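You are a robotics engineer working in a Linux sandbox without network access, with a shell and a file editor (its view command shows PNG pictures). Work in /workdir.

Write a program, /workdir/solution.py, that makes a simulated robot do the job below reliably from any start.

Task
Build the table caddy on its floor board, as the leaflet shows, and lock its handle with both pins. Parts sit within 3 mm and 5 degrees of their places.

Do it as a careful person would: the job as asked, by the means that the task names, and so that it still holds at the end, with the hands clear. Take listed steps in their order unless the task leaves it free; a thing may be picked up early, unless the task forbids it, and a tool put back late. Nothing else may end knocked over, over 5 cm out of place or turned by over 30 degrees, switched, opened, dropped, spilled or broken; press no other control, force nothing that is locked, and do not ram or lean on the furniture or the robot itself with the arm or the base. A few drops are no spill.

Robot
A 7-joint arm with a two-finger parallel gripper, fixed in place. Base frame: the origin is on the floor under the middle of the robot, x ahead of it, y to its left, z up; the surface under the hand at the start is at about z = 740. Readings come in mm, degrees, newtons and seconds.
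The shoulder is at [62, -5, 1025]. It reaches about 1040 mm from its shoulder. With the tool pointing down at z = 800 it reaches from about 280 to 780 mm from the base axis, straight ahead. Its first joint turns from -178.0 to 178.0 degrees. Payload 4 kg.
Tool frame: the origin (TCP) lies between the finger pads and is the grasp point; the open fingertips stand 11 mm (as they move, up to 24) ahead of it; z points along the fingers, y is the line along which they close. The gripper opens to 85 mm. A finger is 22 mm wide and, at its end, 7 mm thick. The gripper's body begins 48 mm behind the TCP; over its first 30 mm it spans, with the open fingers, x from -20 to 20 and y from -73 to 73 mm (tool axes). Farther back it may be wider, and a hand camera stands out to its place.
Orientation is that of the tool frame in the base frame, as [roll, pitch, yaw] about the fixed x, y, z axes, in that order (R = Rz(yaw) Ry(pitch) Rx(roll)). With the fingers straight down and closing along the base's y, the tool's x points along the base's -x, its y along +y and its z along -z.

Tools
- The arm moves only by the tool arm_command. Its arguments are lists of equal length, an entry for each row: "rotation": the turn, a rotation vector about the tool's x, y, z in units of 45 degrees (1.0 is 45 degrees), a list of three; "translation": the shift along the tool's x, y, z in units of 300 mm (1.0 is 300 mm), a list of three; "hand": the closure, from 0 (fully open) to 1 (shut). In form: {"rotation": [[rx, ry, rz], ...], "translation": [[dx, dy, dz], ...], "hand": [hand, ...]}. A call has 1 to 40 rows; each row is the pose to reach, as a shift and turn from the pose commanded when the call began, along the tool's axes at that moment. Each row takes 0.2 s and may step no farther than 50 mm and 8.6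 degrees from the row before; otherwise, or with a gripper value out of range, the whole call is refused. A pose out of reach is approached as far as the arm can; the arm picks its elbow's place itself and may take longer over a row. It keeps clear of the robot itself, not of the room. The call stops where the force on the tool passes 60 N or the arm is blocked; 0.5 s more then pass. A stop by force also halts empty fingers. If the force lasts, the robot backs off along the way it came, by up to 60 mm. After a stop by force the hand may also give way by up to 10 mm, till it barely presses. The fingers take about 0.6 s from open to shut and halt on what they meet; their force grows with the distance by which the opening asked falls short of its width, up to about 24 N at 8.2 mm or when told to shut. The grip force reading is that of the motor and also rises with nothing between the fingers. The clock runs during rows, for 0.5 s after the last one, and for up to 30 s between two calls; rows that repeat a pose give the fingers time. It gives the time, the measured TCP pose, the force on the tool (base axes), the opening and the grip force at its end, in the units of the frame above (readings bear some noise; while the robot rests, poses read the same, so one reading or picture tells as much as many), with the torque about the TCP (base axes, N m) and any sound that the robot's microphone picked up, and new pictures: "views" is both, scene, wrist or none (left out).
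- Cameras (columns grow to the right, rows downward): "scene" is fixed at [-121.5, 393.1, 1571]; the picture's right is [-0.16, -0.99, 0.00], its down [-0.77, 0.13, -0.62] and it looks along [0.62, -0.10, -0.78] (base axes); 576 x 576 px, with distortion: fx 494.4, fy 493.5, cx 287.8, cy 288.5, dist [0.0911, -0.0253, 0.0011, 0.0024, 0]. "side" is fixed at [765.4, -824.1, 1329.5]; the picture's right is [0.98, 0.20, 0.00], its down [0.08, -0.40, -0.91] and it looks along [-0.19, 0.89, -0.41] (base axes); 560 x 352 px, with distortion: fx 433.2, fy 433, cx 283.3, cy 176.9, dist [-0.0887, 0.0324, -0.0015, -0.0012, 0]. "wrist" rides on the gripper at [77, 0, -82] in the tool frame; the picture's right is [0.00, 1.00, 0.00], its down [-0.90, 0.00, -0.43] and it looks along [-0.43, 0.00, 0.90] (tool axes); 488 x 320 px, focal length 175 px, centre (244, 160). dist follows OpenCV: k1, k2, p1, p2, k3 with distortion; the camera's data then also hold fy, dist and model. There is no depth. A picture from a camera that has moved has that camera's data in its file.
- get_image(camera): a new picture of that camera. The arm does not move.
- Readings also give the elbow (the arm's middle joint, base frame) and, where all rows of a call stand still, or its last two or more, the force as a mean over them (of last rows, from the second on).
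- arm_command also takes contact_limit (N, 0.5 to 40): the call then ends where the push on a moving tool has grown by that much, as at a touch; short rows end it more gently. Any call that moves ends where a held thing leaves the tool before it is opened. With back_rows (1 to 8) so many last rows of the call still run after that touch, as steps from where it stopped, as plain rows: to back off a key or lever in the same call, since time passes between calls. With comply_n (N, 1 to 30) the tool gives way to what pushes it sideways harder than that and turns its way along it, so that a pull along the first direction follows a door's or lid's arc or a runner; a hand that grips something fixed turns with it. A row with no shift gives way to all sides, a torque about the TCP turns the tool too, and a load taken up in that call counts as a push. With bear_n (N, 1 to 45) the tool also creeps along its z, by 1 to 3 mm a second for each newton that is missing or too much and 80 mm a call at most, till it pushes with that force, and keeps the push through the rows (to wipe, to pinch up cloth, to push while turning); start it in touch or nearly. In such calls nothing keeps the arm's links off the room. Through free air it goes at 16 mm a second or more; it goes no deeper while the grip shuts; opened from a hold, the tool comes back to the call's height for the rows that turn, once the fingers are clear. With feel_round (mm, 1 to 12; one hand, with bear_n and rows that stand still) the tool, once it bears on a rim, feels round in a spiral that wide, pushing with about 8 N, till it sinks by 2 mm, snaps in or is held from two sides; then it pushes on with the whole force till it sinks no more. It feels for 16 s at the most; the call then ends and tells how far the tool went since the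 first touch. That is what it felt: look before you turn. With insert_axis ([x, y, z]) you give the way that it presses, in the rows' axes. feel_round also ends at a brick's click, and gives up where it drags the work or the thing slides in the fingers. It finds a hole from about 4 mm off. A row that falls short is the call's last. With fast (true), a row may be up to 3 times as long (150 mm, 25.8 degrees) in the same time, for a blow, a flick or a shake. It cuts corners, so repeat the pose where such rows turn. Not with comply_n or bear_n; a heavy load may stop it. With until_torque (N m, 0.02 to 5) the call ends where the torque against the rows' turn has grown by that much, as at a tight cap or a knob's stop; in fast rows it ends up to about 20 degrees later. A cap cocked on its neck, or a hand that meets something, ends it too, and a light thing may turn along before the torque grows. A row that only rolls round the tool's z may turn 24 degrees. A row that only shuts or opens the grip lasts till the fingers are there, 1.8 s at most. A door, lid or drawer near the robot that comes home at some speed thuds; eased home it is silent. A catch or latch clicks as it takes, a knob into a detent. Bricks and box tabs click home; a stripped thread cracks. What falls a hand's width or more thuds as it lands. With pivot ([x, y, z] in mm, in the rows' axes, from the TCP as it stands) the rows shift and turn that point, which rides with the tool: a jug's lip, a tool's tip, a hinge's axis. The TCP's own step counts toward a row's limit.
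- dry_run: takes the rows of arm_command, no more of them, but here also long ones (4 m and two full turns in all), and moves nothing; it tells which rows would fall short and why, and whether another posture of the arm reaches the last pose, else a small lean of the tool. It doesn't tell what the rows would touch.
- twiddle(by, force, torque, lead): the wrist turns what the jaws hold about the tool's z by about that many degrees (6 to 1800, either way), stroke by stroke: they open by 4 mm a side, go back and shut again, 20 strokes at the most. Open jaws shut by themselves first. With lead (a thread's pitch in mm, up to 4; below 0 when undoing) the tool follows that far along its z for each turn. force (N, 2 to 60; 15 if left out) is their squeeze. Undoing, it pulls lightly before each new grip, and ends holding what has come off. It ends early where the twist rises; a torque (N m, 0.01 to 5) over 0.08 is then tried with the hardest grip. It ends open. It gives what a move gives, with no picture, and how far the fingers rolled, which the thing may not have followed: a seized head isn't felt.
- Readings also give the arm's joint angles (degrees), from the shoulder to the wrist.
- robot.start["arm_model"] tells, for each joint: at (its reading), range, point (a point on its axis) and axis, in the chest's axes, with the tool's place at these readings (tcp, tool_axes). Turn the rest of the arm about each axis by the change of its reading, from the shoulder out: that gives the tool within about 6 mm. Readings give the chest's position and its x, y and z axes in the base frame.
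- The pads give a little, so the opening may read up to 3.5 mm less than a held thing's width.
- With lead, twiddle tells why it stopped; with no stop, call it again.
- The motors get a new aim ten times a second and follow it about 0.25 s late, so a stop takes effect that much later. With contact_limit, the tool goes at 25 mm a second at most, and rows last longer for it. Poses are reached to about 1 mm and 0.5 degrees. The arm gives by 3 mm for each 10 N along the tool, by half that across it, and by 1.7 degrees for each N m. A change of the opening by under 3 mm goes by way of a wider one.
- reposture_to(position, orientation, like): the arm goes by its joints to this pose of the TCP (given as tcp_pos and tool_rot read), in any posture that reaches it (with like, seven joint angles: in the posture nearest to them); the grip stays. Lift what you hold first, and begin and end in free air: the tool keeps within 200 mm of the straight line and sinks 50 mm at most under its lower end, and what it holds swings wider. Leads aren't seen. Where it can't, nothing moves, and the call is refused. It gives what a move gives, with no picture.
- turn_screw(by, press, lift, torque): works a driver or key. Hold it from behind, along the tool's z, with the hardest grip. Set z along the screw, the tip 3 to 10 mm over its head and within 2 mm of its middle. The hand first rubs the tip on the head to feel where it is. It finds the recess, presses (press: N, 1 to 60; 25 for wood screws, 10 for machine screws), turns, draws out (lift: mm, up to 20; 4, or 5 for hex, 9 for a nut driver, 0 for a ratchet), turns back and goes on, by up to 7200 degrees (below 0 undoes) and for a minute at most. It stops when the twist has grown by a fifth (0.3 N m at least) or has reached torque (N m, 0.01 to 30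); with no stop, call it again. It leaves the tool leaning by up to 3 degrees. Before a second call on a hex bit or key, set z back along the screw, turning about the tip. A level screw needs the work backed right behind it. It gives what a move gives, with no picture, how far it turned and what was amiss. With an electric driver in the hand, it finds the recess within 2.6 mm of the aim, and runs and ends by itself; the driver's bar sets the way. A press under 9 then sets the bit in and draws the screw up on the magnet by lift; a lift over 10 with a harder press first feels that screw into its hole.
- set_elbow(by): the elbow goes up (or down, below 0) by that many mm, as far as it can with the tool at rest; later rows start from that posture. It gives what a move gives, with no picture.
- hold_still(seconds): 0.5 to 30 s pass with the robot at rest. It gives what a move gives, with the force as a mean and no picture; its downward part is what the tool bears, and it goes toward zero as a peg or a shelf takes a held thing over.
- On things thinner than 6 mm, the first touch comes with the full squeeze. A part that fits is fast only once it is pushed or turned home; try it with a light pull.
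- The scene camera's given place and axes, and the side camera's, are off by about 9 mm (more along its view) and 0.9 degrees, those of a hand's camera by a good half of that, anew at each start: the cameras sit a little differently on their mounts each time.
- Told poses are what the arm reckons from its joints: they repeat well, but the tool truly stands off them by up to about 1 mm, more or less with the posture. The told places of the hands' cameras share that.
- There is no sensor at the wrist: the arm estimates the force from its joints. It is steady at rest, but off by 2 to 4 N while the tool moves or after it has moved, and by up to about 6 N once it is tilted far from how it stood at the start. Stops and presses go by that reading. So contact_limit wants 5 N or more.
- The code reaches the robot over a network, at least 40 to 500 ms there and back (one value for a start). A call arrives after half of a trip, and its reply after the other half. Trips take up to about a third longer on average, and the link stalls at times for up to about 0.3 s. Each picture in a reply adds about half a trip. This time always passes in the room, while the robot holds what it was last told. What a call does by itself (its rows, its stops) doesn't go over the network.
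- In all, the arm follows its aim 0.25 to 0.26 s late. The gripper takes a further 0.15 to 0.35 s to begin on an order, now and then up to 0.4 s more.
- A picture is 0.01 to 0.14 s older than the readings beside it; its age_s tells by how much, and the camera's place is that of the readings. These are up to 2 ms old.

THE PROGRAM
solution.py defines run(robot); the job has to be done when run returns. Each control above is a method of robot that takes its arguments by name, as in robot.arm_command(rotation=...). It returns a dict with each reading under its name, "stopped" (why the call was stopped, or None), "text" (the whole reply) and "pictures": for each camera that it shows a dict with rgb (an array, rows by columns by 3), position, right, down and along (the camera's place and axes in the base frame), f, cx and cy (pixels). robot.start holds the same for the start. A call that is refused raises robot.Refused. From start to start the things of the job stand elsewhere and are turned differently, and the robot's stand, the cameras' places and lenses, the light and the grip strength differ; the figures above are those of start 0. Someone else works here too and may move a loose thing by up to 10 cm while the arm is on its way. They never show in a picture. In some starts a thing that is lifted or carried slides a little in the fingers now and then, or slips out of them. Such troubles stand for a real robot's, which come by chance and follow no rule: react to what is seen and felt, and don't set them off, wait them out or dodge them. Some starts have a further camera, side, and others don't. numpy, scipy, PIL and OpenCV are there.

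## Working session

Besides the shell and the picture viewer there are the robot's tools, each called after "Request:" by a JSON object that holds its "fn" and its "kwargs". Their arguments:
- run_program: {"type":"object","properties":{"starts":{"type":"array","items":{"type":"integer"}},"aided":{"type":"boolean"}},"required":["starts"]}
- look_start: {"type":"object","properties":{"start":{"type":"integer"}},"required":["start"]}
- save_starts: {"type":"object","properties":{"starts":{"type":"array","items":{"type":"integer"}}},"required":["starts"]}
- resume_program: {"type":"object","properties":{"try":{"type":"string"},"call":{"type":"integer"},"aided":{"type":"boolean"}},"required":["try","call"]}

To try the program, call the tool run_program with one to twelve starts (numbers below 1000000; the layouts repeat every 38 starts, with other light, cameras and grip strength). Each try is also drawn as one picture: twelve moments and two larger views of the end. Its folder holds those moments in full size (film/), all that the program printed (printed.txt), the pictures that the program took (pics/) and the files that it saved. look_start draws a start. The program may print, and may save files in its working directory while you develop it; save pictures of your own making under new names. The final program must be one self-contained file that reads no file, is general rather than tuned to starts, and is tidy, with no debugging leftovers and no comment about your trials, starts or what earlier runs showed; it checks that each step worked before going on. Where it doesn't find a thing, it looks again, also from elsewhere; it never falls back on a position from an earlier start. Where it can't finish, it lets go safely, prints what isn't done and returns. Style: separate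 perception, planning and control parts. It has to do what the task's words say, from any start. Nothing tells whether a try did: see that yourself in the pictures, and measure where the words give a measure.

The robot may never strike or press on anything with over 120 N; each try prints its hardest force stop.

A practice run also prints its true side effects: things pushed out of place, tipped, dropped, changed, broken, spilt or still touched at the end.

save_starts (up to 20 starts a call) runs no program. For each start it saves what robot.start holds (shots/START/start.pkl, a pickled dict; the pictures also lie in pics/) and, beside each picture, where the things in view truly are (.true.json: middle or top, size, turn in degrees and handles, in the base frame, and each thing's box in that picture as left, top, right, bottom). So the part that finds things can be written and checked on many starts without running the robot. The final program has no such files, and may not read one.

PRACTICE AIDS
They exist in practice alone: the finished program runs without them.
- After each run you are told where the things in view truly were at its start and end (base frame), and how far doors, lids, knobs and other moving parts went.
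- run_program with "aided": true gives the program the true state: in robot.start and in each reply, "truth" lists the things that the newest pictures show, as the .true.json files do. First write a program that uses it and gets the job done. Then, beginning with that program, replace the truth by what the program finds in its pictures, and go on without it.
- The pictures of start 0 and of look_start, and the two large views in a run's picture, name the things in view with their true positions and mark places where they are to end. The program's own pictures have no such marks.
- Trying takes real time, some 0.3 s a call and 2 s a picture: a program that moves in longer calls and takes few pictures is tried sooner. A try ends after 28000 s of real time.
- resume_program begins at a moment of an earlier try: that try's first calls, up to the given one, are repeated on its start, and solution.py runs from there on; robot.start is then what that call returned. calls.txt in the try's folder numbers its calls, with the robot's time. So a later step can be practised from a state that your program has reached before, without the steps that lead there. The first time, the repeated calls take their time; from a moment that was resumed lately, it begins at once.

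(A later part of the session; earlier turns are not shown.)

```bash
cd /workdir && cat src/d_scene.py
```

```text
Sighting = collections.namedtuple("Sighting", "merit share frame parent")

GROUNDS = (0, 9, 16)    # the table, a parts board and the floor board
ON_TABLE = spread((9, 9, 0.2), (0.03, 0.03, 3))
AT_REST = spread((1.5, 1.5, 0.7), (0.08, 0.08, 0.4))
HELD = spread((0.6, 0.4, 0.8), (0.3, 0.6, 0.3))    # of a held part: y between the pads, z downward
PIN_HELD = spread((0.6, 0.4, 0.25), (0.3, 0.6, 0.3))
THREADED = spread((0.6, 0.4, 0.3), (0.3, 1.0, 0.3))    # of the held bar about a hole that it runs through
SLID = spread((3, 0.4, 6), (0.3, 4, 0.3))
PIN_SLID = spread((0.6, 0.4, 6), (0.3, 0.8, 0.3))  # a pin is too small to show more than how low it hangs
SLIDES = [(0, 0), (12, 0), (12, 8), (12, -8), (22, 0), *((5, side * swing) for swing in (16, 28, 42) for side in (1, -1))]
LEAST_SLIDE = 3.2
PLAY = {END_BOARD: spread((0.15, 0.15, 0.1), (0.4, 0.1, 0.2)), RAIL: spread((0.3, 0.2, 0.1), (0.5, 0.05, 0.1)),
        DIVIDER: spread((0.3, 0.2, 0.1), (0.5, 0.1, 0.2)), BAR: spread((1.0, 0.3, 0.3), (0.5, 0.1, 0.1)),
        PIN: spread(0.3, 1.0)}                      # of a part in its holder or its seat
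HALF_THREADED = spread((3, 0.5, 1.5), (0.7, 2, 1))
DRAGGED = spread((9, 0.7, 0.01), (0.01, 0.01, 0.5))    # of the caddy while the bar is pushed into it
RACKING = spread(0.01, (1.5, 0.01, 0.01))          # of an end board while the handle bar is pushed through it


def resting_turns(shape):
    """The ways in which a loose part can lie, apart from turns about the vertical."""
    slat = (X * 90, X * 0, X * 180)
    return [turn(way) for way in {END_BOARD: slat[:1], RAIL: slat, DIVIDER: slat, BAR: slat[1:2], PIN: (X * 90, Y * 90)}[shape]]


def resting_pose(shape, rotation, ground, spot=(0, 0)):
    """The pose of a shape that is turned so and rests on the ground with its middle over a spot."""
    middle = rotation @ shape.middle
    return pose((spot[0] - middle[0], spot[1] - middle[1], ground - (shape.corners @ rotation[2]).min()), rotation)


def tipped(local, angle):
    """The pose of a part on a parts board, tipped toward one of its faces."""
    foot = np.append(local[:2, 3], 8)
    return pose(foot, turn(np.cross(Z, local[:3, 1]) * angle)) @ pose(-foot) @ local


def tipped_bar(x):
    """The pose in which the bar hangs in the end boards with its middle at this place along the floor board."""
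    hole = np.array([np.sign(x) * SLOT_X, 0, HOLE_Z])
    droop = 5 * np.sign(x - hole[0]) if abs(x) > 35 and abs(x - hole[0]) > 8 else 0
    return pose(hole, turn(Y * droop)) @ pose((x - hole[0]) * X)


def flipped_poses(shape, frame):
    """A pose turned about the shape's long axis or end for end, through its middle."""
    turns = [shape.long_axis * angle for angle in (90, 180, 25, -25)] + [Y * 180] * (shape in (END_BOARD, PIN))
    return [frame @ pose(shape.middle, turn(vector)) @ pose(-shape.middle) for vector in turns]


def is_level(frame):
    return np.abs(frame[2, :3]).max() > 0.9998


def loose_play(frame):
    """The spread of a loose part's pose; a level one stays level."""
    upright = np.abs(frame[2, :3]) > 0.9
    return spread(np.where(upright, 0.3, 1.5), np.where(upright, 2.0, 0.15)) if is_level(frame) else spread(1.5, 1.0)


def lying_poses(shape):
    """Poses of a part that lies on the table or on one of the boards."""
    return [resting_pose(shape, rotation, TABLE_Z + ground) for rotation in resting_turns(shape) for ground in GROUNDS]


class Scene:
    """What is known of the things on the table and of the cameras."""

    def __init__(self, start, hand):
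        self.hand = hand
        self.grip = Body("grip", None, parent=self.hand)      # takes up whatever a held part has slid
        self.floor = Body("floor board", FLOOR)
        self.leaflet = Body("leaflet", LEAFLET)
        self.bar = Body("handle bar", BAR)
        self.kits = {name: Body(name, shape) for name, shape in KITS.items()}
        self.parts = {name: Body(name, shape, local, self.kits[kit]) for name, (shape, kit, local) in PARTS.items()}
        self.parts[self.bar.name] = self.bar
        self.placed = set()
        self.mounts = {name: Body(name, None) for name in start["pictures"]}
        self.usual = {}

    def things(self):
        bodies = [self.floor, self.leaflet, *self.kits.values(), *self.parts.values()]
        return [body for body in bodies if body.lineage()[-1] in self.placed or self.hand in body.lineage()]

    def family(self, head):
        return [head] + [part for part in self.parts.values() if head in part.lineage()[1:]]

    def in_hand(self, part):
        return inverse(self.hand.pose) @ part.pose

    def view(self, name, picture, robot_boxes):
        view = View(name, picture, self.mounts[name], robot_boxes)
        self.usual.setdefault(name, usual_colour(view))
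        return view

    def support(self, views, bodies):
        return edge_support(views, bodies, self.things())

    def confirmed(self, views, bodies, share=0.6):
        """Whether the pictures together show these bodies where they are thought to be, or one of them clearly does."""
        shares, tried = np.transpose([self.support([view], bodies) for view in views])
        return shares @ tried >= share * tried.sum() >= share * 12 or np.any((shares > 0.88) & (tried >= 40))

    def fit(self, views, tracked, freedom, search=False):
        """Fits some bodies; the fixed cameras give a little, as the arm's told pose is a little off."""
        slack = {view.slack: spread(0.15, 0.03) if view.name == "wrist" else spread(1.0, 0.04) for view in views}
        return fit_edges(views, tracked, self.things(), {**slack, **freedom}, search)

    def play(self, part):
        return HALF_THREADED if part is self.bar and abs(part.local[0, 3]) > 25 else PLAY[part.shape]

    def follow_up(self, body, views, bar_shifted=False):
        """Corrects the pose of a thing at rest, and of what it sits in. Returns whether it is there."""
        root, things, bar = body.lineage()[-1], self.things(), self.bar
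        family = self.family(root)
        saved = [member.local for member in family]
        for looseness in (1, 4):
            for member in family[1:]:
                member.local = member.anchor
            own = AT_REST * looseness
            if root in self.parts.values():
                own = loose_play(root.pose) if root.shape is PIN and looseness == 1 else spread(1.5, 1.0) * looseness
            if looseness > 1:
                search_edges(views, family, things, {root: own})
            for member in family[1:] if root is self.floor else []:
                if member is bar and bar_shifted:
                    search_edges(views, [bar], things, {bar: self.play(bar) + 2 * np.eye(6)[0]})
                elif member.shape is END_BOARD and bar.parent is self.grip:
                    search_edges(views, [member], things, {member: RACKING})
            freedom = {root: own, **{member: self.play(member) for member in family[1:]}}
            self.fit(views, family, freedom)
            if bar in family[1:] and self.family(bar) == [bar] and self.read_bar_shift(views):
                self.fit(views, family, freedom)
            if self.confirmed(views, [body], 0.7) and self.confirmed(views, family, 0.72):
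                if bar in family[1:]:
                    bar.anchor = shifted(bar.anchor, (bar.local - bar.anchor)[0, 3] * X)
                return True
            for member, local in zip(family, saved):
                member.local = local
        return False

    def follow_drag(self, views):
        """Corrects the pose of the caddy that the bar may have taken along. Returns how far it has gone."""
        before = self.floor.pose
        search_edges(views, self.family(self.floor), self.things(), {self.floor: DRAGGED})
        if not self.follow_up(self.floor, views):
            self.floor.put(before)
            if not self.follow_up(self.floor, views):
                return np.inf
        return gap(before, self.floor.pose)[0]

    def hang(self, part, drop=0.0, swing=0.0, pivot=None):
        """Puts a held part back at its anchor in the hand, or so much lower and swung.

        The grip's z points downward, and its origin is the TCP unless another pivot is given.
        """
        down = -self.hand.pose[2, :3]
        origin = (0, 0, 0) if pivot is None else apply(inverse(self.hand.pose), pivot)
        self.grip.local = pose(origin, turn(Y * np.degrees(np.arctan2(down[0], down[2]))))
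        part.parent = self.grip
        part.local = pose(drop * Z, turn(Y * swing)) @ inverse(self.grip.local) @ part.anchor

    def bearings(self):
        """The middles of those holes in the end boards that the bar runs through."""
        holes = apply(self.floor.pose, [(x, 0, HOLE_Z) for x in (-SLOT_X, SLOT_X)])
        along, across, up = apply(inverse(self.bar.pose), holes).T
        return holes[(np.abs(along) < 118) & (np.hypot(across, up) < 6)]

    def follow_hold(self, part, views, refine=True):
        """Corrects where a part sits in the fingers. Returns whether it is seen there, and how far it has slid."""
        bearings = self.bearings() if part is self.bar else []
        if len(bearings):
            self.hang(part, pivot=bearings.mean(0))
            self.fit(views, [part], {self.grip: THREADED / len(bearings) ** 2})
            return self.confirmed(views, [part], 0.5), 0.0
        best, before = (0.0, None), (self.grip.local, part.local)
        for drop, swing in SLIDES[:1 if part.shape is PIN else None]:
            self.hang(part, drop, swing)
            self.fit(views, [part], {self.grip: PIN_SLID if part.shape is PIN else SLID}, search=True)
            shares, tried = np.transpose([self.support([view], [part]) for view in views])
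            weights = np.minimum(tried, 30)
            merit = shares @ weights / max(weights.sum(), 12) - 0.06 * bool(drop or swing)
            if merit > best[0]:
                best = (merit, in_pad_plane(self.in_hand(part) @ inverse(part.anchor)))
            if best[0] > 0.84:
                break
        seen, corners = best[0] > 0.5, apply(part.anchor, part.shape.corners)
        slid = np.linalg.norm(apply(best[1], corners) - corners, axis=1).max() if seen else 0.0
        if slid > LEAST_SLIDE:
            part.anchor = best[1] @ part.anchor
        if slid > LEAST_SLIDE or refine:
            self.hang(part)
            self.fit(views, [part], {self.grip: PIN_HELD if part.shape is PIN else HELD})
        else:
            self.grip.local, part.local = before
        return seen, slid

    def seats(self, shape):
        """The leaflet's places for a shape, as (parent, pose in it)."""
        return [(self.bar if shape is PIN else self.floor, local) for local in SEATS[shape]]

    def holders(self, shape, leaning=False):
        """The places on the parts boards that hold a shape upright, as (parent, pose in it, depth).

        A slat also stands on end in any slot that takes it. With `leaning`, the ways to lean there are listed too.
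        """
        places = [(kit, local, HOLDER_DEPTH[shape], 6 * (shape is END_BOARD)) for own, kit, local in PARTS.values() if own is shape]
        if shape in (RAIL, DIVIDER):
            places += [(kit, foot @ pose(shape.high[0] * Z, turn(Y * angle)), depth, lean)
                       for kit, foot, depth, lean in STANDS for angle in (90, -90)]
        return [(self.kits[kit], tipped(local, angle), depth) for kit, local, depth, lean in places
                for angle in {0, lean * leaning, -lean * leaning}]

    def vacant(self, frame, part):
        """Whether no other part stands where this one would be."""
        others = Boxes.join(other.boxes() for other in self.things() if other is not part and other in self.parts.values())
        return part.shape.boxes.grown(-1.5).moved(frame).clearance(others) > 0

    def find(self, body, views, centre, radius):
        """Searches the pictures for a thing and whatever sits in it. Returns whether it was found."""
        before, family, is_part = body.pose, self.family(body), body in self.parts.values()
        body.put(before)
        self.placed.discard(body)
        masks = {view: edge_mask(view, self.things()) for view in views}
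        evidence = Evidence(views, self.things(), body.shape, self.usual) if is_part else None

        def tried_out(colour, frame, parent=None):
            body.put(frame)
            everything = self.things() + family
            freedom = ON_TABLE if not is_part else spread(2, 3) if parent else spread(5, 4)
            fit_edges(views, family, everything, {body: freedom}, search=True, reaches=(2.5, 1.5))
            shares, tried = np.transpose([edge_support([view], family, everything, masks) for view in views])
            share, sunk = shares @ tried / max(tried.sum(), 1), self.sunk(body) if is_part else 0
            sound = share > (0.7 if parent else 0.55) and tried.sum() >= 20
            if is_part:
                colour = evidence.covered(body.middle()[None], body.pose[None, :3, :3])[0]
                witnesses = {view if view.name == "wrist" else view.name for view, count in zip(views, shares * tried) if count > 8}
                sound = sound and len(witnesses) > 1 and colour > -0.1 and sunk < 20 * (share - 0.5)
            merit = share + 0.3 * colour + 0.04 * bool(parent) - 0.01 * sunk - (not sound)
            return Sighting(merit, share * sound, body.pose, parent)

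        def best_of(sightings):
            return sorted(sightings, key=lambda sighting: -sighting.merit)[:3]

        seeds = lying_poses(body.shape) if is_part else [flat(0, 0, TABLE_Z - body.shape.low[2])]
        guesses = self.by_colour(body, views, seeds, centre, radius)
        guesses += [(0, *place) for place in (self.landings(body, before) if is_part else [])]
        best = best_of(tried_out(*guess) for guess in guesses)
        if is_part and (body.shape is PIN or not best or best[0].share < 0.9):
            best = best_of(best + [tried_out(0, frame) for frame in search_poses(evidence, centre, radius, 14)])
            for sighting in [sighting for sighting in best if sighting.parent is None]:
                best += [tried_out(0, frame) for frame in flipped_poses(body.shape, sighting.frame)]
        best = [sighting for sighting in best_of(best) if sighting.merit > 0.55]
        body.put(*((best[0].frame, best[0].parent) if best else (before,)))
        if best:
            self.placed.add(body)
            if body is self.bar:
                self.read_bar_roll(views)
            if body.shape is PIN and not body.parent:
                self.level(body, views)
        return bool(best)

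    def level(self, part, views):
        """Sets a small part square on the table or a board, if the pictures allow that."""
        free, share = part.pose, self.support(views, [part])[0]
        upright = np.abs(free[2, :3]).argmax()
        up = free[:3, upright] * np.sign(free[2, upright])
        rotation = turn(np.degrees(np.cross(up, Z))) @ free[:3, :3]
        frame = min((resting_pose(part.shape, rotation, TABLE_Z + ground + 0.3, part.middle()) for ground in GROUNDS),
                    key=lambda frame: gap(frame, free)[0])
        if up[2] > 0.97 and gap(frame, free)[0] < 5:
            part.put(frame)
            self.fit(views, [part], {part: loose_play(frame)})
            part.put(part.pose if self.support(views, [part])[0] > share - 0.1 else free)

    def review(self, views):
        """Looks for what a falling part may have knocked aside. What shows nowhere else is taken to be covered up."""
        for body in self.things():
            share, tried = self.support(views, [body])
            if share < 0.62 and tried > 40 and body is not self.leaflet and self.hand not in body.lineage():
                if not self.follow_up(body, views):
                    state = body.local, body.anchor, body.parent
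                    if not self.find(body, views, body.middle(), 160):
                        body.local, body.anchor, body.parent = state
                        self.placed.add(body)

    def landings(self, part, before):
        """Where a lost part may sit, as (pose, parent): in a holder, in a seat, or straight under where it was."""
        sockets = [place[:2] for place in self.holders(part.shape, leaning=True)
                   if np.linalg.norm((place[0].pose @ place[1] - before)[:2, 3]) < 120]
        sockets += self.seats(part.shape)
        if part is self.bar and np.linalg.norm((inverse(self.floor.pose) @ before)[1:3, 3] - (0, HOLE_Z)) < 25:
            sockets += [(self.floor, tipped_bar(x)) for x in range(-200, 201, 16)]
        places = [(parent.pose @ local, parent) for parent, local in sockets
                  if parent in self.things() and (part is self.bar or self.vacant(parent.pose @ local, part))]
        others = Boxes.join([TABLE] + [thing.boxes() for thing in self.things()])
        falls = (shifted(before, -drop * Z) for drop in range(0, 500, 3))
        return places + [(next((frame for frame in falls if part.shape.boxes.moved(frame).clearance(others) < 1), before), None)]

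    def sunk(self, part):
        """How deep a part seems to be in the table or in another thing."""
        others = Boxes.join([TABLE] + [thing.boxes() for thing in self.things() if part not in thing.lineage()])
        return max(0.0, -part.boxes().clearance(others))

    def by_colour(self, body, views, seeds, centre, radius):
        """The likeliest places where a thing lies in one of the seed poses, as (how well the colours fit, pose)."""
        members = [(member.shape, inverse(body.pose) @ member.pose) for member in self.family(body)
                   if member.shape.wood != "board" and (member is body or member.shape is not PIN)]
        covers = Boxes.join(thing.boxes() for thing in self.things()
                            if thing.shape.wood != "board" and (thing is not self.floor or body.shape.wood == "orange"))
        headings = bearing(centre) + np.array([-160, -20]) if body is self.leaflet else (0, 360)    # it faces the robot
        proposals = [proposal for seed in seeds if members
                     for proposal in propose(views, self.usual, members, seed, centre, radius, covers, 6, headings)]
        chosen = []
        for colour, frame in sorted(proposals, key=lambda proposal: -proposal[0]):
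            alike = [np.linalg.norm(apply(frame, body.shape.middle) - apply(other, body.shape.middle)) < 25
                     for _, other in chosen]
            if colour > 0.25 and sum(alike) < 5:
                chosen.append((colour, frame))
        return chosen[:10]

    def locate(self, body, views, centre, radius):
        """Confirms a thing where it was, else finds it or what it sits in elsewhere. Returns whether it is known."""
        root = body.lineage()[-1]
        if root in self.placed and self.follow_up(body, views, bar_shifted=True):
            return True
        if root is not body and not (root in self.placed and self.follow_up(root, views)):
            return self.find(root, views, centre, radius) and self.follow_up(body, views)
        return self.find(body, views, centre, radius)

    def hole_darkness(self, views, axis, shifts):
        """How dark the bar is where pin holes along an axis would be, for each of some shifts along its length.

        Returns the darkness and the sharpness of each sight of a hole, the latter 0 where it is hidden.
        """
        solids, sights = solids_of(thing for thing in self.things() if thing is not self.bar), []
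        for view, end, side in itertools.product(views, (-1, 1), (-1, 1)):
            ring = np.array([0 * X, end * 8 * X, -end * 8 * X, 5.8 * np.cross(X, axis), -5.8 * np.cross(X, axis)])
            spots = apply(self.bar.pose, np.outer(end * PIN_X + shifts, X)[:, None] + ring + side * 8.1 * axis)
            sight = view.pose[:3, 3] - spots[len(shifts) // 2, 0]
            sharpness = view.focal[0] * (side * self.bar.pose[:3, :3] @ axis) @ sight / (sight @ sight)
            if sharpness > 0.1:
                seen = view.sees(spots.reshape(-1, 3), solids).reshape(len(shifts), -1)
                seen[:, 3:] &= sharpness > 0.4
                level = np.log(lookup(view.image, view.project(spots)[0]).mean(2) + 4)
                telling = seen[:, 0] & seen[:, 1] & (seen.sum(1) > 2)
                darkness = np.where(seen, level, np.inf)[:, 1:].min(1) - level[:, 0]
                sights.append((np.where(telling, darkness, 0), telling * sharpness))
        return np.reshape(sights, (-1, 2, len(shifts))).transpose(1, 0, 2)

    def read_bar_roll(self, views):
        """Turns the model of the bar by a quarter if its holes show in the other pair of faces."""
        means = []
        for axis in (Z, Y):
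            darkness, sharpness = self.hole_darkness(views, axis, np.zeros(1))
            means.append(np.average(darkness, weights=sharpness ** 2) if sharpness.any() else 0.15)
        if means[1] > means[0]:
            self.bar.put(self.bar.pose @ pose(rotation=turn(X * 90)), self.bar.parent)

    def read_bar_shift(self, views):
        """Moves the model of the bar along its length, if its holes clearly show elsewhere. Returns whether they do."""
        shifts = np.arange(-45.0, 46.0)
        darkness = np.convolve(self.hole_darkness(views, Z, shifts)[0].clip(0, 0.8).sum(0), np.ones(5) / 5, "same")
        elsewhere = darkness.max() > max(0.5, 0.25 + darkness[np.abs(shifts) < 2.5].max())
        if elsewhere:
            self.bar.local = self.bar.local @ pose(shifts[darkness.argmax()] * X)
        return elsewhere

    def mount_spread(self, name):
        return spread(5, 0.6) if name == "wrist" else spread(12, 1.0)

    def floor_guesses(self, views, centre, radius):
        """Poses at which the colours suggest the floor board, well apart from each other and the likeliest first."""
        seed, guesses = flat(0, 0, TABLE_Z - FLOOR.low[2]), []
        for _, frame in propose(views, self.usual, [(FLOOR, np.eye(4))], seed, centre, radius, Boxes.join([]), 40):
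            if all(gap(frame, other)[0] > 80 for other in guesses):
                guesses.append(frame)
        return guesses[:4]

    def align_cameras(self, views, around):
        """A first correction of each camera's place, from the floor board. Returns whether the board was found.

        If it was not, it is left at its likeliest place.
        """
        wrist_views, wrist = [view for view in views if view.name == "wrist"], self.mounts["wrist"]
        floor, misses = [self.floor], []
        for guess in self.floor_guesses(views, around, 450):
            self.floor.put(self.floor_guesses(wrist_views, guess[:3, 3], 60)[0])
            fit_edges(wrist_views, floor, floor, {self.floor: ON_TABLE, wrist: self.mount_spread("wrist")}, True)
            shares = [edge_support([view], floor, floor)[0] for view in wrist_views]
            if min(shares) > 0.7:
                break
            misses.append((sum(shares), self.floor.pose))
            wrist.local = np.eye(4)
        else:
            self.floor.put(max(misses, key=lambda miss: miss[0])[1])
            return False
        self.placed.add(self.floor)
        for name, mount in self.mounts.items():
            own = [view for view in views if view.name == name]
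            if mount is not wrist and own:
                fit_edges(own, floor, floor, {mount: self.mount_spread(name)}, True)
        return True

    def calibrate(self, views):
        """Fits all that was found and the cameras' mounts to all these pictures together."""
        things = self.things()
        for name, mount in self.mounts.items():
            own = [view for view in views if view.name == name]
            if name != "wrist" and own:
                fit_edges(own, things, things, {mount: self.mount_spread(name) / 2}, True)
        freedom = {body: spread(3, 2) if body is self.bar else ON_TABLE for body in things if body.parent is None}
        freedom.update({mount: self.mount_spread(name) for name, mount in self.mounts.items()})
        freedom.update({view.slack: spread(0.35, 0.04) for view in views if view.name == "wrist"})
        fit_edges(views, things, things, freedom, reaches=(4, 2.5, 1.5, 1.3))
```

```bash
cd /workdir && cat src/e_plan.py
```

```text
# ======================================================================================
# Planning
# ======================================================================================

POINTING_DOWN = turn(X * 180)
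FINGER_ROOMS = (10.0, 6.0, 3.5, 2.0)     # on each side of a part before the fingers close, the widest that fits
ON_END_RISK = {BAR: 1.0, DIVIDER: 0.8, RAIL: 2.0}     # the cost of standing a part on end with nothing round it
LEAST_ROOM = 0.35
SAG = 25.0                          # allowed for under a carried part, in case it slides
PALM_ROOM = Boxes.span((-28, 28), (-24, 24), (-70, -40))


class Reach:
    """What the arm can reach with its elbow up."""

    def __init__(self, start):
        model = start["arm_model"]
        points = np.array(model["point"]) + start["chest position"]
        self.shoulder = np.append(points[0, :2], points[1, 2])
        self.upper_arm = np.linalg.norm(points[3] - points[1])
        self.forearm = np.linalg.norm(points[5] - points[3])
        self.length = self.upper_arm + self.forearm - 15
        self.hand = np.linalg.norm(np.add(model["tcp"], start["chest position"]) - points[5])

    def joints(self, tools):
        """Places of the wrist and the elbow for an array of tool poses."""
        wrist = tools[:, :3, 3] - self.hand * tools[:, :3, 2]
        length = np.linalg.norm(wrist - self.shoulder, axis=1, keepdims=True)
        outward = (wrist - self.shoulder) / length
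        along = (self.upper_arm ** 2 - self.forearm ** 2 + length ** 2) / (2 * length)
        rise = np.sqrt(np.maximum(self.upper_arm ** 2 - along ** 2, 0))
        return wrist, self.shoulder + along * outward + rise * unit(Z - outward * outward[:, 2:])

    def posture(self, tools):
        """For each tool pose, the room left to the arm's limits (mm; a degree counts 3) and the last joint's angle."""
        wrist, elbow = self.joints(tools)
        fingers, forearm, offset = tools[:, :3, 2], unit(wrist - elbow), wrist - self.shoulder
        hinge = unit(np.cross(forearm, fingers))
        bend = np.degrees(np.arccos(np.clip(np.sum(forearm * fingers, axis=1), -1, 1)))
        twist = np.degrees(np.arccos(np.clip(np.sum(hinge * unit(np.cross(Z, offset)), axis=1), -1, 1)))
        roll = np.degrees(np.arctan2(np.sum(tools[:, :3, 0] * hinge, axis=1),
                                     np.sum(tools[:, :3, 0] * np.cross(fingers, hinge), axis=1)))
        length = np.linalg.norm(offset, axis=1)
        room = np.min([self.length - length, length - 300, 3 * (112 - bend), 3 * (bend - 18),
                       3 * (135 - twist), np.linalg.norm(offset[:, :2], axis=1) - 230], axis=0)
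        return room, roll

    def judge(self, tools):
        """The same, with the last joint's limit counted in."""
        room, roll = self.posture(tools)
        return np.minimum(room, 3 * (166 - np.abs(roll))), roll

    def follows(self, start, path, roll=None):
        """Whether the arm can follow a path from a pose at which its last joint stands at `roll`."""
        rooms, rolls = self.posture(np.concatenate([start[None], path]))
        rolls = np.unwrap(rolls, period=360)
        if roll is not None:
            rolls += 360 * round((roll - rolls[0]) / 360)
        return (np.abs(rolls).max() <= max(168, abs(rolls[0]) + 1, abs(rolls[-1]) + 1) and abs(rolls[-1]) <= 180
                and rooms.min() >= min(-6, rooms[0] - 3, rooms[-1] - 3))

    def forearm_boxes(self, tools):
        return Boxes.join(Boxes.beam(wrist, elbow, Z, 55, 65, 45) for wrist, elbow in zip(*self.joints(tools)))

    def azimuth(self, point):
        return bearing(point[:2] - self.shoulder[:2])

    def polar(self, radius, azimuth, z):
        return np.append(self.shoulder[:2], z) + turn(Z * azimuth) @ X * radius


class Grasp:
    """A pose of the tool in a part's frame, with the part's width there and how poor a hold it is.

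    In a rough grasp the pads meet edges, not faces, so the part may turn as they close.
    """

    def __init__(self, shape, tool, width, cost=0.0, rough=False):
        self.tool, self.width, self.cost, self.rough = tool, width, cost, rough
        between = np.linspace(-40, fingertip(width), 30)[:, None, None] * Z + np.array([-14, 0, 14])[:, None] * X
        between = between.reshape(-1, 3)
        deepest = between[shape.boxes.distance_to(apply(tool, between)) < 1.5, 2].min(initial=10)
        self.standoff = max(42.0, fingertip(width) - deepest + 14)    # how far back the fingertips are clear of it

    def holds(self, width):
        """Whether shut fingers that stand this far apart have the part."""
        return width > 3 if self.rough else abs(width - self.width) < 2.3


# Where a shape can be held: closing axis, width, points between the pads, how far the fingertips pass them, cost.
GRIP_SITES = {
    END_BOARD: [(Y, 12, [(0, 0, 134), (0, 0, 112)], 16, 0.0), (X, 40, [(0, 0, 136)], 13, 0.4)],
    RAIL: [(Y, 8, [(x, 0, 5) for x in (-38, -20, 20, 38)], 13, 0.0),
           (Y, 8, [(x, 0, 9) for x in (-22, 22)], 7, 0.3), (Z, 36, [(x, 0, 0) for x in (-60, -22, 22, 60)], 10, 0.4)],
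    DIVIDER: [(Y, 8, [(x, 0, 7) for x in (-22, 0, 22)], 10, 0.0), (Z, 36, [(x, 0, 0) for x in (-20, 0, 20)], 10, 0.4)],
    BAR: [(axis, 16, [(x, 0, 0) for x in (-75, -56, -38, -22, 22, 38, 56, 75)], 10, 0.0) for axis in (Y, Z)],
    PIN: [(X, 15.8, [(0, y, 19) for y in (0, -8.5, 8.5, -11, 11)], 14, 0.0), (X, 15.8, [(0, 0, 23)], 3, 1.5),
          (Y, 7.8, [(0, 0, 19)], 13, 0.3), (Y, 7.8, [(0, 0, 23)], 3, 1.8)],
}


@functools.cache
def grasps_of(shape):
    """All the ways to hold a shape, among them those that keep the fingers off whatever it lies on."""
    volume = shape.boxes.half.prod(1)
    balance = volume @ shape.boxes.centre / volume.sum()
    weight = 8 * volume.sum() * 6e-6
    grasps = []
    for axis, width, points, depth, site_cost in GRIP_SITES[shape]:
        tip, fingers, palm = fingertip(width), finger_boxes(width + 1), palm_boxes(width)
        pad = np.stack(np.meshgrid(np.arange(-10, 11, 2), [0], tip - np.arange(1, 37, 2)), axis=-1).reshape(-1, 3)
        for point, angle in itertools.product(points, np.arange(0, 360, 7.5 if shape is END_BOARD else 15)):
            approach = turn(axis * angle) @ np.roll(axis, 1)
            deep = pose(point + approach * (depth - tip), np.column_stack([np.cross(axis, approach), axis, approach]))
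            tools = [deep]
            for ground in np.array([1, -1, 1, -1])[:, None] * np.repeat([np.roll(axis, 1), np.roll(axis, 2)], 2, axis=0):
                excess = (apply(deep, fingers.corners()) @ ground).max() - (shape.corners @ ground).max() + 1.2
                if excess > 0 and ground @ approach > -0.01:
                    tools.append(shifted(deep, -excess * ground))
            for tool in tools:
                touching = np.all([shape.boxes.distance_to(apply(tool, pad + side * (width / 2 - 0.4) * Y)) < 0.01
                                   for side in (-1, 1)], axis=0)
                if touching.sum() < 14 or fingers.moved(tool).clearance(shape.boxes) < 0.2:
                    continue
                contact = apply(tool, pad[touching])
                radius = np.linalg.norm(contact - contact.mean(0), axis=1).mean()
                cost = site_cost + 12 / touching.sum() + weight * np.linalg.norm(contact.mean(0) - balance) / radius / 25
                for hand in (tool, tool @ flat(0, 0, 0, 180)):
                    if Boxes.join([palm, PALM_ROOM]).moved(hand).clearance(shape.boxes) > 0.5:
                        grasps.append(Grasp(shape, hand, width, cost))
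    return grasps


def pinches_of(part):
    """Rough grasps of a loose part, with the fingertips level however it leans."""
    shape, frame = part.shape, part.pose
    skin = np.linspace(shape.edges[:, 0], shape.edges[:, 1], 60).reshape(-1, 3)
    across, grasps = unit(np.cross(Z + 0.01 * X, frame[:3, :3] @ shape.long_axis)), []
    for closing, tilt in itertools.product((across, np.cross(across, Z)), (0, 15, -15, 30, -30, 45, -45)):
        approach = turn(closing * tilt) @ -Z
        axes = inverse(frame) @ pose(part.middle(), np.column_stack([np.cross(closing, approach), closing, approach]))
        points = apply(inverse(axes), skin)
        for site in np.arange(-80, 81, 8):
            band = points[np.abs(points[:, 0] - site) < 10]
            if len(band) == 0 or abs(band[:, 0].mean() - site) > 7 or not 7 < np.ptp(band[:, 1]) < 64:
                continue
            left, right = band[:, 1].min(), band[:, 1].max()
            contact = max(band[np.abs(band[:, 1] - side) < 0.5, 2].min() for side in (left, right))
            width = round(right - left)
            for depth, yaw in itertools.product((3.5, 6, 11), (0, 180)):
                tool = axes @ flat(site, (left + right) / 2, contact + depth - fingertip(width), yaw)
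                if hand_boxes(width + 3).moved(tool).clearance(shape.boxes) > 0.2:
                    grasps.append(Grasp(shape, tool, width, abs(site) / 60 + 6 / depth, rough=True))
    return grasps


class Station:
    """A place where a part can rest, and the straight way by which it gets there or leaves.

    `depth` of the way's `run` lies inside a socket. The part starts on it tipped by the rotation vector `lean`.
    """

    def __init__(self, local, parent=None, way_in=-Z, depth=0.0, run=None, cost=0.0, lean=(0, 0, 0)):
        self.local, self.parent, self.cost = local, parent, cost
        self.local_way, self.depth, self.lean = way_in, depth, lean
        self.run = depth + 22 if run is None else run

    @property
    def frame(self):
        return self.parent.pose if self.parent else np.eye(4)

    @property
    def pose(self):
        return self.frame @ self.local

    @property
    def way_in(self):
        return self.frame[:3, :3] @ self.local_way

    def short_of(self, distance):
        tipped = turn(np.multiply(self.lean, np.clip((distance - 6) / 10, 0, 1)))
        return self.frame @ pose(self.local[:3, 3] - distance * tipped @ self.local_way, tipped @ self.local[:3, :3])

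    def twins(self, shape):
        return [Station(self.local @ twin, self.parent, self.local_way, self.depth, self.run, self.cost, self.lean)
                for twin in shape.twins]


def tool_coordinates(tool):
    """Position, swing away from pointing down, and turn about the vertical: six numbers that blend well."""
    axis = np.cross(-Z, tool[:3, 2])
    swing = unit(axis) * np.degrees(np.arctan2(np.linalg.norm(axis), -tool[2, 2]))
    return np.array([*tool[:3, 3], *swing[:2], bearing(turn(-swing) @ tool[:3, 0])])


def tool_pose(coordinates):
    x, y, z, swing_x, swing_y, yaw = coordinates
    return pose((x, y, z), turn((swing_x, swing_y, 0)) @ turn(Z * yaw) @ POINTING_DOWN)


def smooth_path(waypoints, step, turn_step=7.5):
    """Tool poses, one for each row, through waypoints in tool coordinates, eased at the ends and corners.

    `step` is the longest shift of a row: one number, or one for each leg.
    """
    waypoints = np.array(waypoints)
    legs = np.diff(waypoints, axis=0)
    rows = np.maximum(np.linalg.norm(legs[:, :3], axis=1) / step,
                      (np.linalg.norm(legs[:, 3:5], axis=1) + np.abs(legs[:, 5])) / turn_step)
    stamps = np.append(0, np.cumsum(rows + 1e-6))
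    times = np.linspace(0, stamps[-1], int(np.ceil(stamps[-1])) + 1)
    samples = np.column_stack([np.interp(times, stamps, column) for column in waypoints.T])
    padded = np.vstack([samples[:1], samples, samples[-1:], samples[-1:]])
    return np.array([tool_pose(c) for c in (padded[:-2] + padded[1:-1] + padded[2:]) / 3])


def keeps_clear(boxes, sag, start, path, obstacles, margin):
    """Whether boxes that ride on the tool, `sag` lower, pass the obstacles with a margin that shrinks toward the ends."""
    def clearance(tool):
        return boxes.moved(shifted(tool, -sag * Z)).clearance(obstacles, margin + 2)

    ends = [(end, clearance(end) - 1.5) for end in (start, path[-1])]
    for tool in path[np.argsort(np.abs(np.arange(len(path)) - len(path) / 2))]:
        needed = min(margin, *(room + (margin + 2) * np.linalg.norm((tool - end)[:3, 3] * (0.006, 0.006, 0.001))
                               for end, room in ends))
        if clearance(tool) < needed:
            return False
    return True


class Planner:
    """Chooses grasps, resting places and paths that the arm reaches and that touch nothing."""

    def __init__(self, scene, reach):
        self.scene, self.reach = scene, reach
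        self.failures = []          # tool poses at which a move has gone wrong

    def obstacles(self, without=None):
        return Boxes.join([TABLE] + [body.boxes().grown(10 if body.shape is LEAFLET else 0)
                                     for body in self.scene.things() if body is not without])

    def hand_room(self, tools, width, obstacles):
        """How well the hand clears the obstacles at these poses: 0 is not at all, 1 is enough, 3 is amply."""
        room = np.inf
        for boxes, enough in ((finger_boxes(width), 0.7), (palm_boxes(width), 5.0)):
            if room > LEAST_ROOM:
                swept = Boxes.join(boxes.moved(tool) for tool in tools)
                room = min(room, swept.clearance(obstacles, 3 * enough) / enough)
        return room

    def opening(self, tool, grasp, obstacles):
        """The opening with which the fingers can come to a grasp or leave it, and the room that they have then."""
        tools = [tool @ pose(-distance * Z) for distance in np.linspace(0, grasp.standoff, 4)]
        for rank, side in enumerate(FINGER_ROOMS):
            room = self.hand_room(tools, grasp.width + 2 * side, obstacles)
            if room > 1:
                break
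        return grasp.width + 2 * side, min(room, (3, 2, 1.3, 0.8)[rank])

    def costs(self, part, station, grasps):
        """What it costs to take or leave a part at a station with each grasp; infinite where it can't be done."""
        obstacles, holds = self.obstacles(part), np.array([grasp.tool for grasp in grasps])
        way = np.array([station.short_of(d) for d in np.linspace(0, station.run, 2 + int(station.run / 20))])
        tools, away, back = way[0] @ holds, way[-1] @ holds, way[0] @ holds
        back[:, :3, 3] -= np.array([[grasp.standoff] for grasp in grasps]) * tools[:, :3, 2]
        margins, rolls = zip(*(self.reach.judge(t) for t in (tools, away, back)))
        margin = np.where(np.ptp(rolls, axis=0) < 90, np.min(np.add(margins, [[0], [0], [5]]), axis=0), -np.inf)
        tilt = np.degrees(np.arccos(np.clip(-tools[:, 2, 2], -1, 1)))
        failed = sum((np.abs(tools - tool)[:, :3] * (60, 60, 60, 1)).max((1, 2)) < 12 for tool in self.failures)
        extra = station.cost + tilt / 60 + 1.5 * np.maximum(0, 1 - margin / 45) ** 2 + 0.5 * failed
        costs = np.full(len(grasps), np.inf)
        for i in np.nonzero((margin > -5) & (tilt < 93))[0]:
            room = self.hand_room(way @ holds[i], grasps[i].width, obstacles)
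            if room > LEAST_ROOM:
                room = min(room, self.opening(tools[i], grasps[i], obstacles)[1])
            if room > LEAST_ROOM and self.reach.forearm_boxes(np.array([tools[i], away[i]])).clearance(obstacles) > 15:
                blind = obstacles.hide(apply(away[i], HAND_CAMERA), station.pose[None, :3, 3] + Z)[0]
                costs[i] = extra[i] + 0.15 * (3 - room) + 4 * max(0, 1 - room) + 0.4 * blind
        return costs

    def cheapest(self, part, grasps, so_far, stations):
        """The best (cost, grasp, station), given what each grasp has cost so far."""
        usable = np.nonzero(np.isfinite(so_far))[0]
        best = (np.inf, None, None)
        for station in stations if len(usable) else []:
            costs = so_far[usable] + self.costs(part, station, [grasps[i] for i in usable])
            if costs.min() < best[0]:
                best = (costs.min(), grasps[usable[costs.argmin()]], station)
        return best

    def source_of(self, part):
        """Where a part rests now, with the way by which it comes free."""
        if part.parent is None:     # it may have been measured a little too deep in whatever it lies on
            return Station(shifted(part.pose, (min(self.scene.sunk(part), 3) + 0.7) * Z))
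        if part.shape is BAR:
            return Station(part.pose, run=0)
        return Station(part.pose, depth=SEAT_DEPTH[part.shape] if self.scene.floor in part.lineage() else
                       max(HOLDER_DEPTH[part.shape], 18.0))

    def taking(self, part, grasps=None):
        """The grasps of a part, all exact ones unless given, and what it costs to take it with each."""
        grasps = grasps or grasps_of(part.shape)
        return grasps, np.array([grasp.cost for grasp in grasps]) + self.costs(part, self.source_of(part), grasps)

    def next_move(self, parts, goals, grasp=None):
        """The (part, grasp, station) that fills the hardest of the goals, or else leads toward one by way of a rest.

        A goal is a list of stations that serve alike; `grasp` is given for a part that is in the hand already.
        Returns None if there is no such move.
        """
        askew = [part for part in parts if part.shape is PIN and part.parent is None and not is_level(part.pose)]
        if askew:       # too small for its lean to be measured well, so it is laid flat first
            _, pinch, station = self.into_the_open(askew[0])
            if pinch:
                return askew[0], pinch, station
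        ways = [(part, [grasp], np.zeros(1)) if grasp else (part, *self.taking(part)) for part in parts]
        goals = [[twin for station in goal for twin in station.twins(parts[0].shape)] for goal in goals]
        table = [[(*self.cheapest(*way, goal), way[0]) for way in ways] for goal in goals]
        pairings = [[row[i] for row, i in zip(table, order)] for order in itertools.permutations(range(len(ways)))]
        pairing = min(pairings, key=lambda moves: sum(min(move[0], 50) for move in moves))

        def options():
            yield sorted(pairing, key=lambda move: -move[0])
            yield sorted(sum(table, []), key=lambda move: move[0])
            yield ((*self.by_way_of_rest(*way, sum(goals, [])), way[0]) for way in ways)
            yield ((*self.into_the_open(part), part) for part in parts if part.parent is None)

        return next(((part, grasp, station) for moves in options() for _, grasp, station, part in moves if grasp), None)

    def into_the_open(self, part):
        """The best way to pinch an awkwardly lying part and bring it to a free spot."""
        return self.cheapest(part, *self.taking(part, pinches_of(part)), self.open_places(part, [part.pose[:3, :3]]))

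    def by_way_of_rest(self, part, grasps, so_far, goals):
        """The best first move to a resting place from which one or two more grasps bring a part to a goal."""
        rests, every = self.rests(part), grasps_of(part.shape)
        if not rests:
            return np.inf, None, None
        holding = np.array([grasp.cost for grasp in every]) + 3
        at_rest = np.array([self.costs(part, rest, every) for rest in rests])
        finish = holding + np.min([self.costs(part, goal, every) for goal in goals], axis=0)
        once = (at_rest + finish).min(1)
        twice = (at_rest + holding + (at_rest + once[:, None]).min(0)).min(1)
        for rest, onward in zip(rests, np.minimum(once, twice)):
            rest.cost += onward
        return self.cheapest(part, grasps, so_far, [rest for rest in rests if np.isfinite(rest.cost)])

    def free_spots(self, part, count):
        """Places on the table, among the things on it, that have most room around them."""
        things = [body for body in self.scene.things() if body is not part]
        outline = cv2.convexHull(Boxes.join(body.boxes() for body in things).corners()[:, :2].astype(np.float32))
        grid = np.array([self.reach.polar(radius, azimuth, TABLE_Z + 5) for radius in range(380, 640, 30)
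                         for azimuth in range(-90, 135, 3)])
        grid = grid[[cv2.pointPolygonTest(outline, tuple(spot[:2]), True) > 15 for spot in grid]]
        lying = Boxes.join(body.boxes() for body in things)
        standing = Boxes.join(body.boxes() for body in things if body.shape.wood != "board")
        room, ground = lying.distance_to(grid), np.full(len(grid), TABLE_Z)
        for kit in self.scene.kits.values():
            inside = (kit.shape.high[:2] - np.abs(apply(inverse(kit.pose), grid)[:, :2])).min(1)
            holders = Boxes.join([standing, kit.boxes().subset(slice(1, None))])
            on_board = np.minimum(inside + 15, holders.distance_to(grid + 9 * Z))
            room, ground = np.where(inside > 15, on_board, room), np.where(inside > 15, kit.pose[2, 3], ground)
        merit = np.minimum(room, 60) + 0.3 * np.minimum(standing.distance_to(grid + 60 * Z), 200)
        spots = []
        for _ in range(count):
            best = merit.argmax()
            spots.append((grid[best, :2], ground[best]))
            merit[np.linalg.norm(grid - grid[best], axis=1) < 110] = -np.inf
        return spots

    def open_places(self, part, rotations, cost=0.0):
        """Stations at free spots for a part that is turned in one of these ways, and then about the vertical."""
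        others = Boxes.join(body.boxes() for body in self.scene.things() if body is not part)
        frames = [resting_pose(part.shape, turn(Z * yaw) @ rotation, ground, spot)
                  for spot, ground in self.free_spots(part, 3) for rotation in rotations for yaw in range(0, 360, 45)]
        return [Station(frame, cost=cost) for frame in frames
                if part.shape.boxes.moved(shifted(frame, 6 * Z)).clearance(others) > 5]

    def rests(self, part):
        """Places where a part can be put down to take it in another grasp."""
        shape = part.shape
        rotations = [rotation @ twin[:3, :3] for rotation in resting_turns(shape)[:2] for twin in shape.twins]
        stations = self.open_places(part, list({tuple(np.round(turned[2]) + 0): turned for turned in rotations}.values()))
        if shape in ON_END_RISK:
            stations += self.open_places(part, [turn(Y * 90), turn(Y * -90)], ON_END_RISK[shape])
        for kit, local, depth in self.scene.holders(shape):
            if self.scene.vacant(kit.pose @ local, part):
                stations += Station(local, kit, depth=depth, cost=0.3 + 0.3 * (depth < 15)).twins(shape)
        return stations

    def route(self, start, goal, width, part=None, roll=None):
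        """The lowest free path between two tool poses, with `part` in the hand if given; None if there is none."""
        obstacles, movers = self.obstacles(part), [(hand_boxes(width), 0.0)]
        if part:
            movers += [(part.shape.boxes.moved(self.scene.in_hand(part)), sag) for sag in (0.0, SAG)]
        paths = [path for path in self.paths(start, goal, bool(part)) if self.reach.follows(start, path, roll)]
        for (margin, count), path in itertools.product(((20, 3), (6, 2), (0, 2)), paths):
            if (all(keeps_clear(boxes, sag, start, path, obstacles, margin) for boxes, sag in movers[:count])
                    and self.reach.forearm_boxes(path[::2]).clearance(obstacles) > margin / 2):
                return path
        return None

    def corner(self, end, height, inward):
        """A waypoint over the end of a path; where the arm is too short, the hand points outward to make up for it."""
        outward = unit(end[:2] - self.reach.shoulder[:2])
        choices = [np.r_[end[:2] - inward * outward, height, end[3:5] + lean * outward[::-1] * (1, -1), end[5]]
                   for lean in (0, 8, 16, 24, 32)]
        wrists = self.reach.joints(np.array([tool_pose(choice) for choice in choices]))[0]
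        spare = self.reach.length - np.linalg.norm(wrists - self.reach.shoulder, axis=1)
        return choices[np.argmax(spare > 12)]

    def paths(self, start, goal, loaded):
        """Ways between two tool poses: straight, or lifted and drawn in toward the robot; the lowest first.

        A loaded hand goes slower and rather up than toward the table's edge.
        """
        first, last = tool_coordinates(start), tool_coordinates(goal)
        speed, inward_cost = (28, 3.0) if loaded else (38, 1.2)
        detours = [(0, 0), *itertools.product((25, 50, 80, 110, 140, 180, 220, 270, 320), (0, 50, 120))]
        for (lift, inward), extra in itertools.product(sorted(detours, key=lambda d: d[0] + inward_cost * d[1]), (0, -360, 360)):
            last[5] = first[5] + wrap(last[5] - first[5]) + extra
            height = max(min(first[2], last[2]) + lift, first[2], last[2])
            corners = [self.corner(end, height, inward) for end in (first, last) if lift]
            waypoints = np.array([first, *corners, last])
            yield smooth_path(waypoints, np.clip(np.linalg.norm(np.diff(waypoints[:, :3], axis=0), axis=1) / 4, 10, speed))
```

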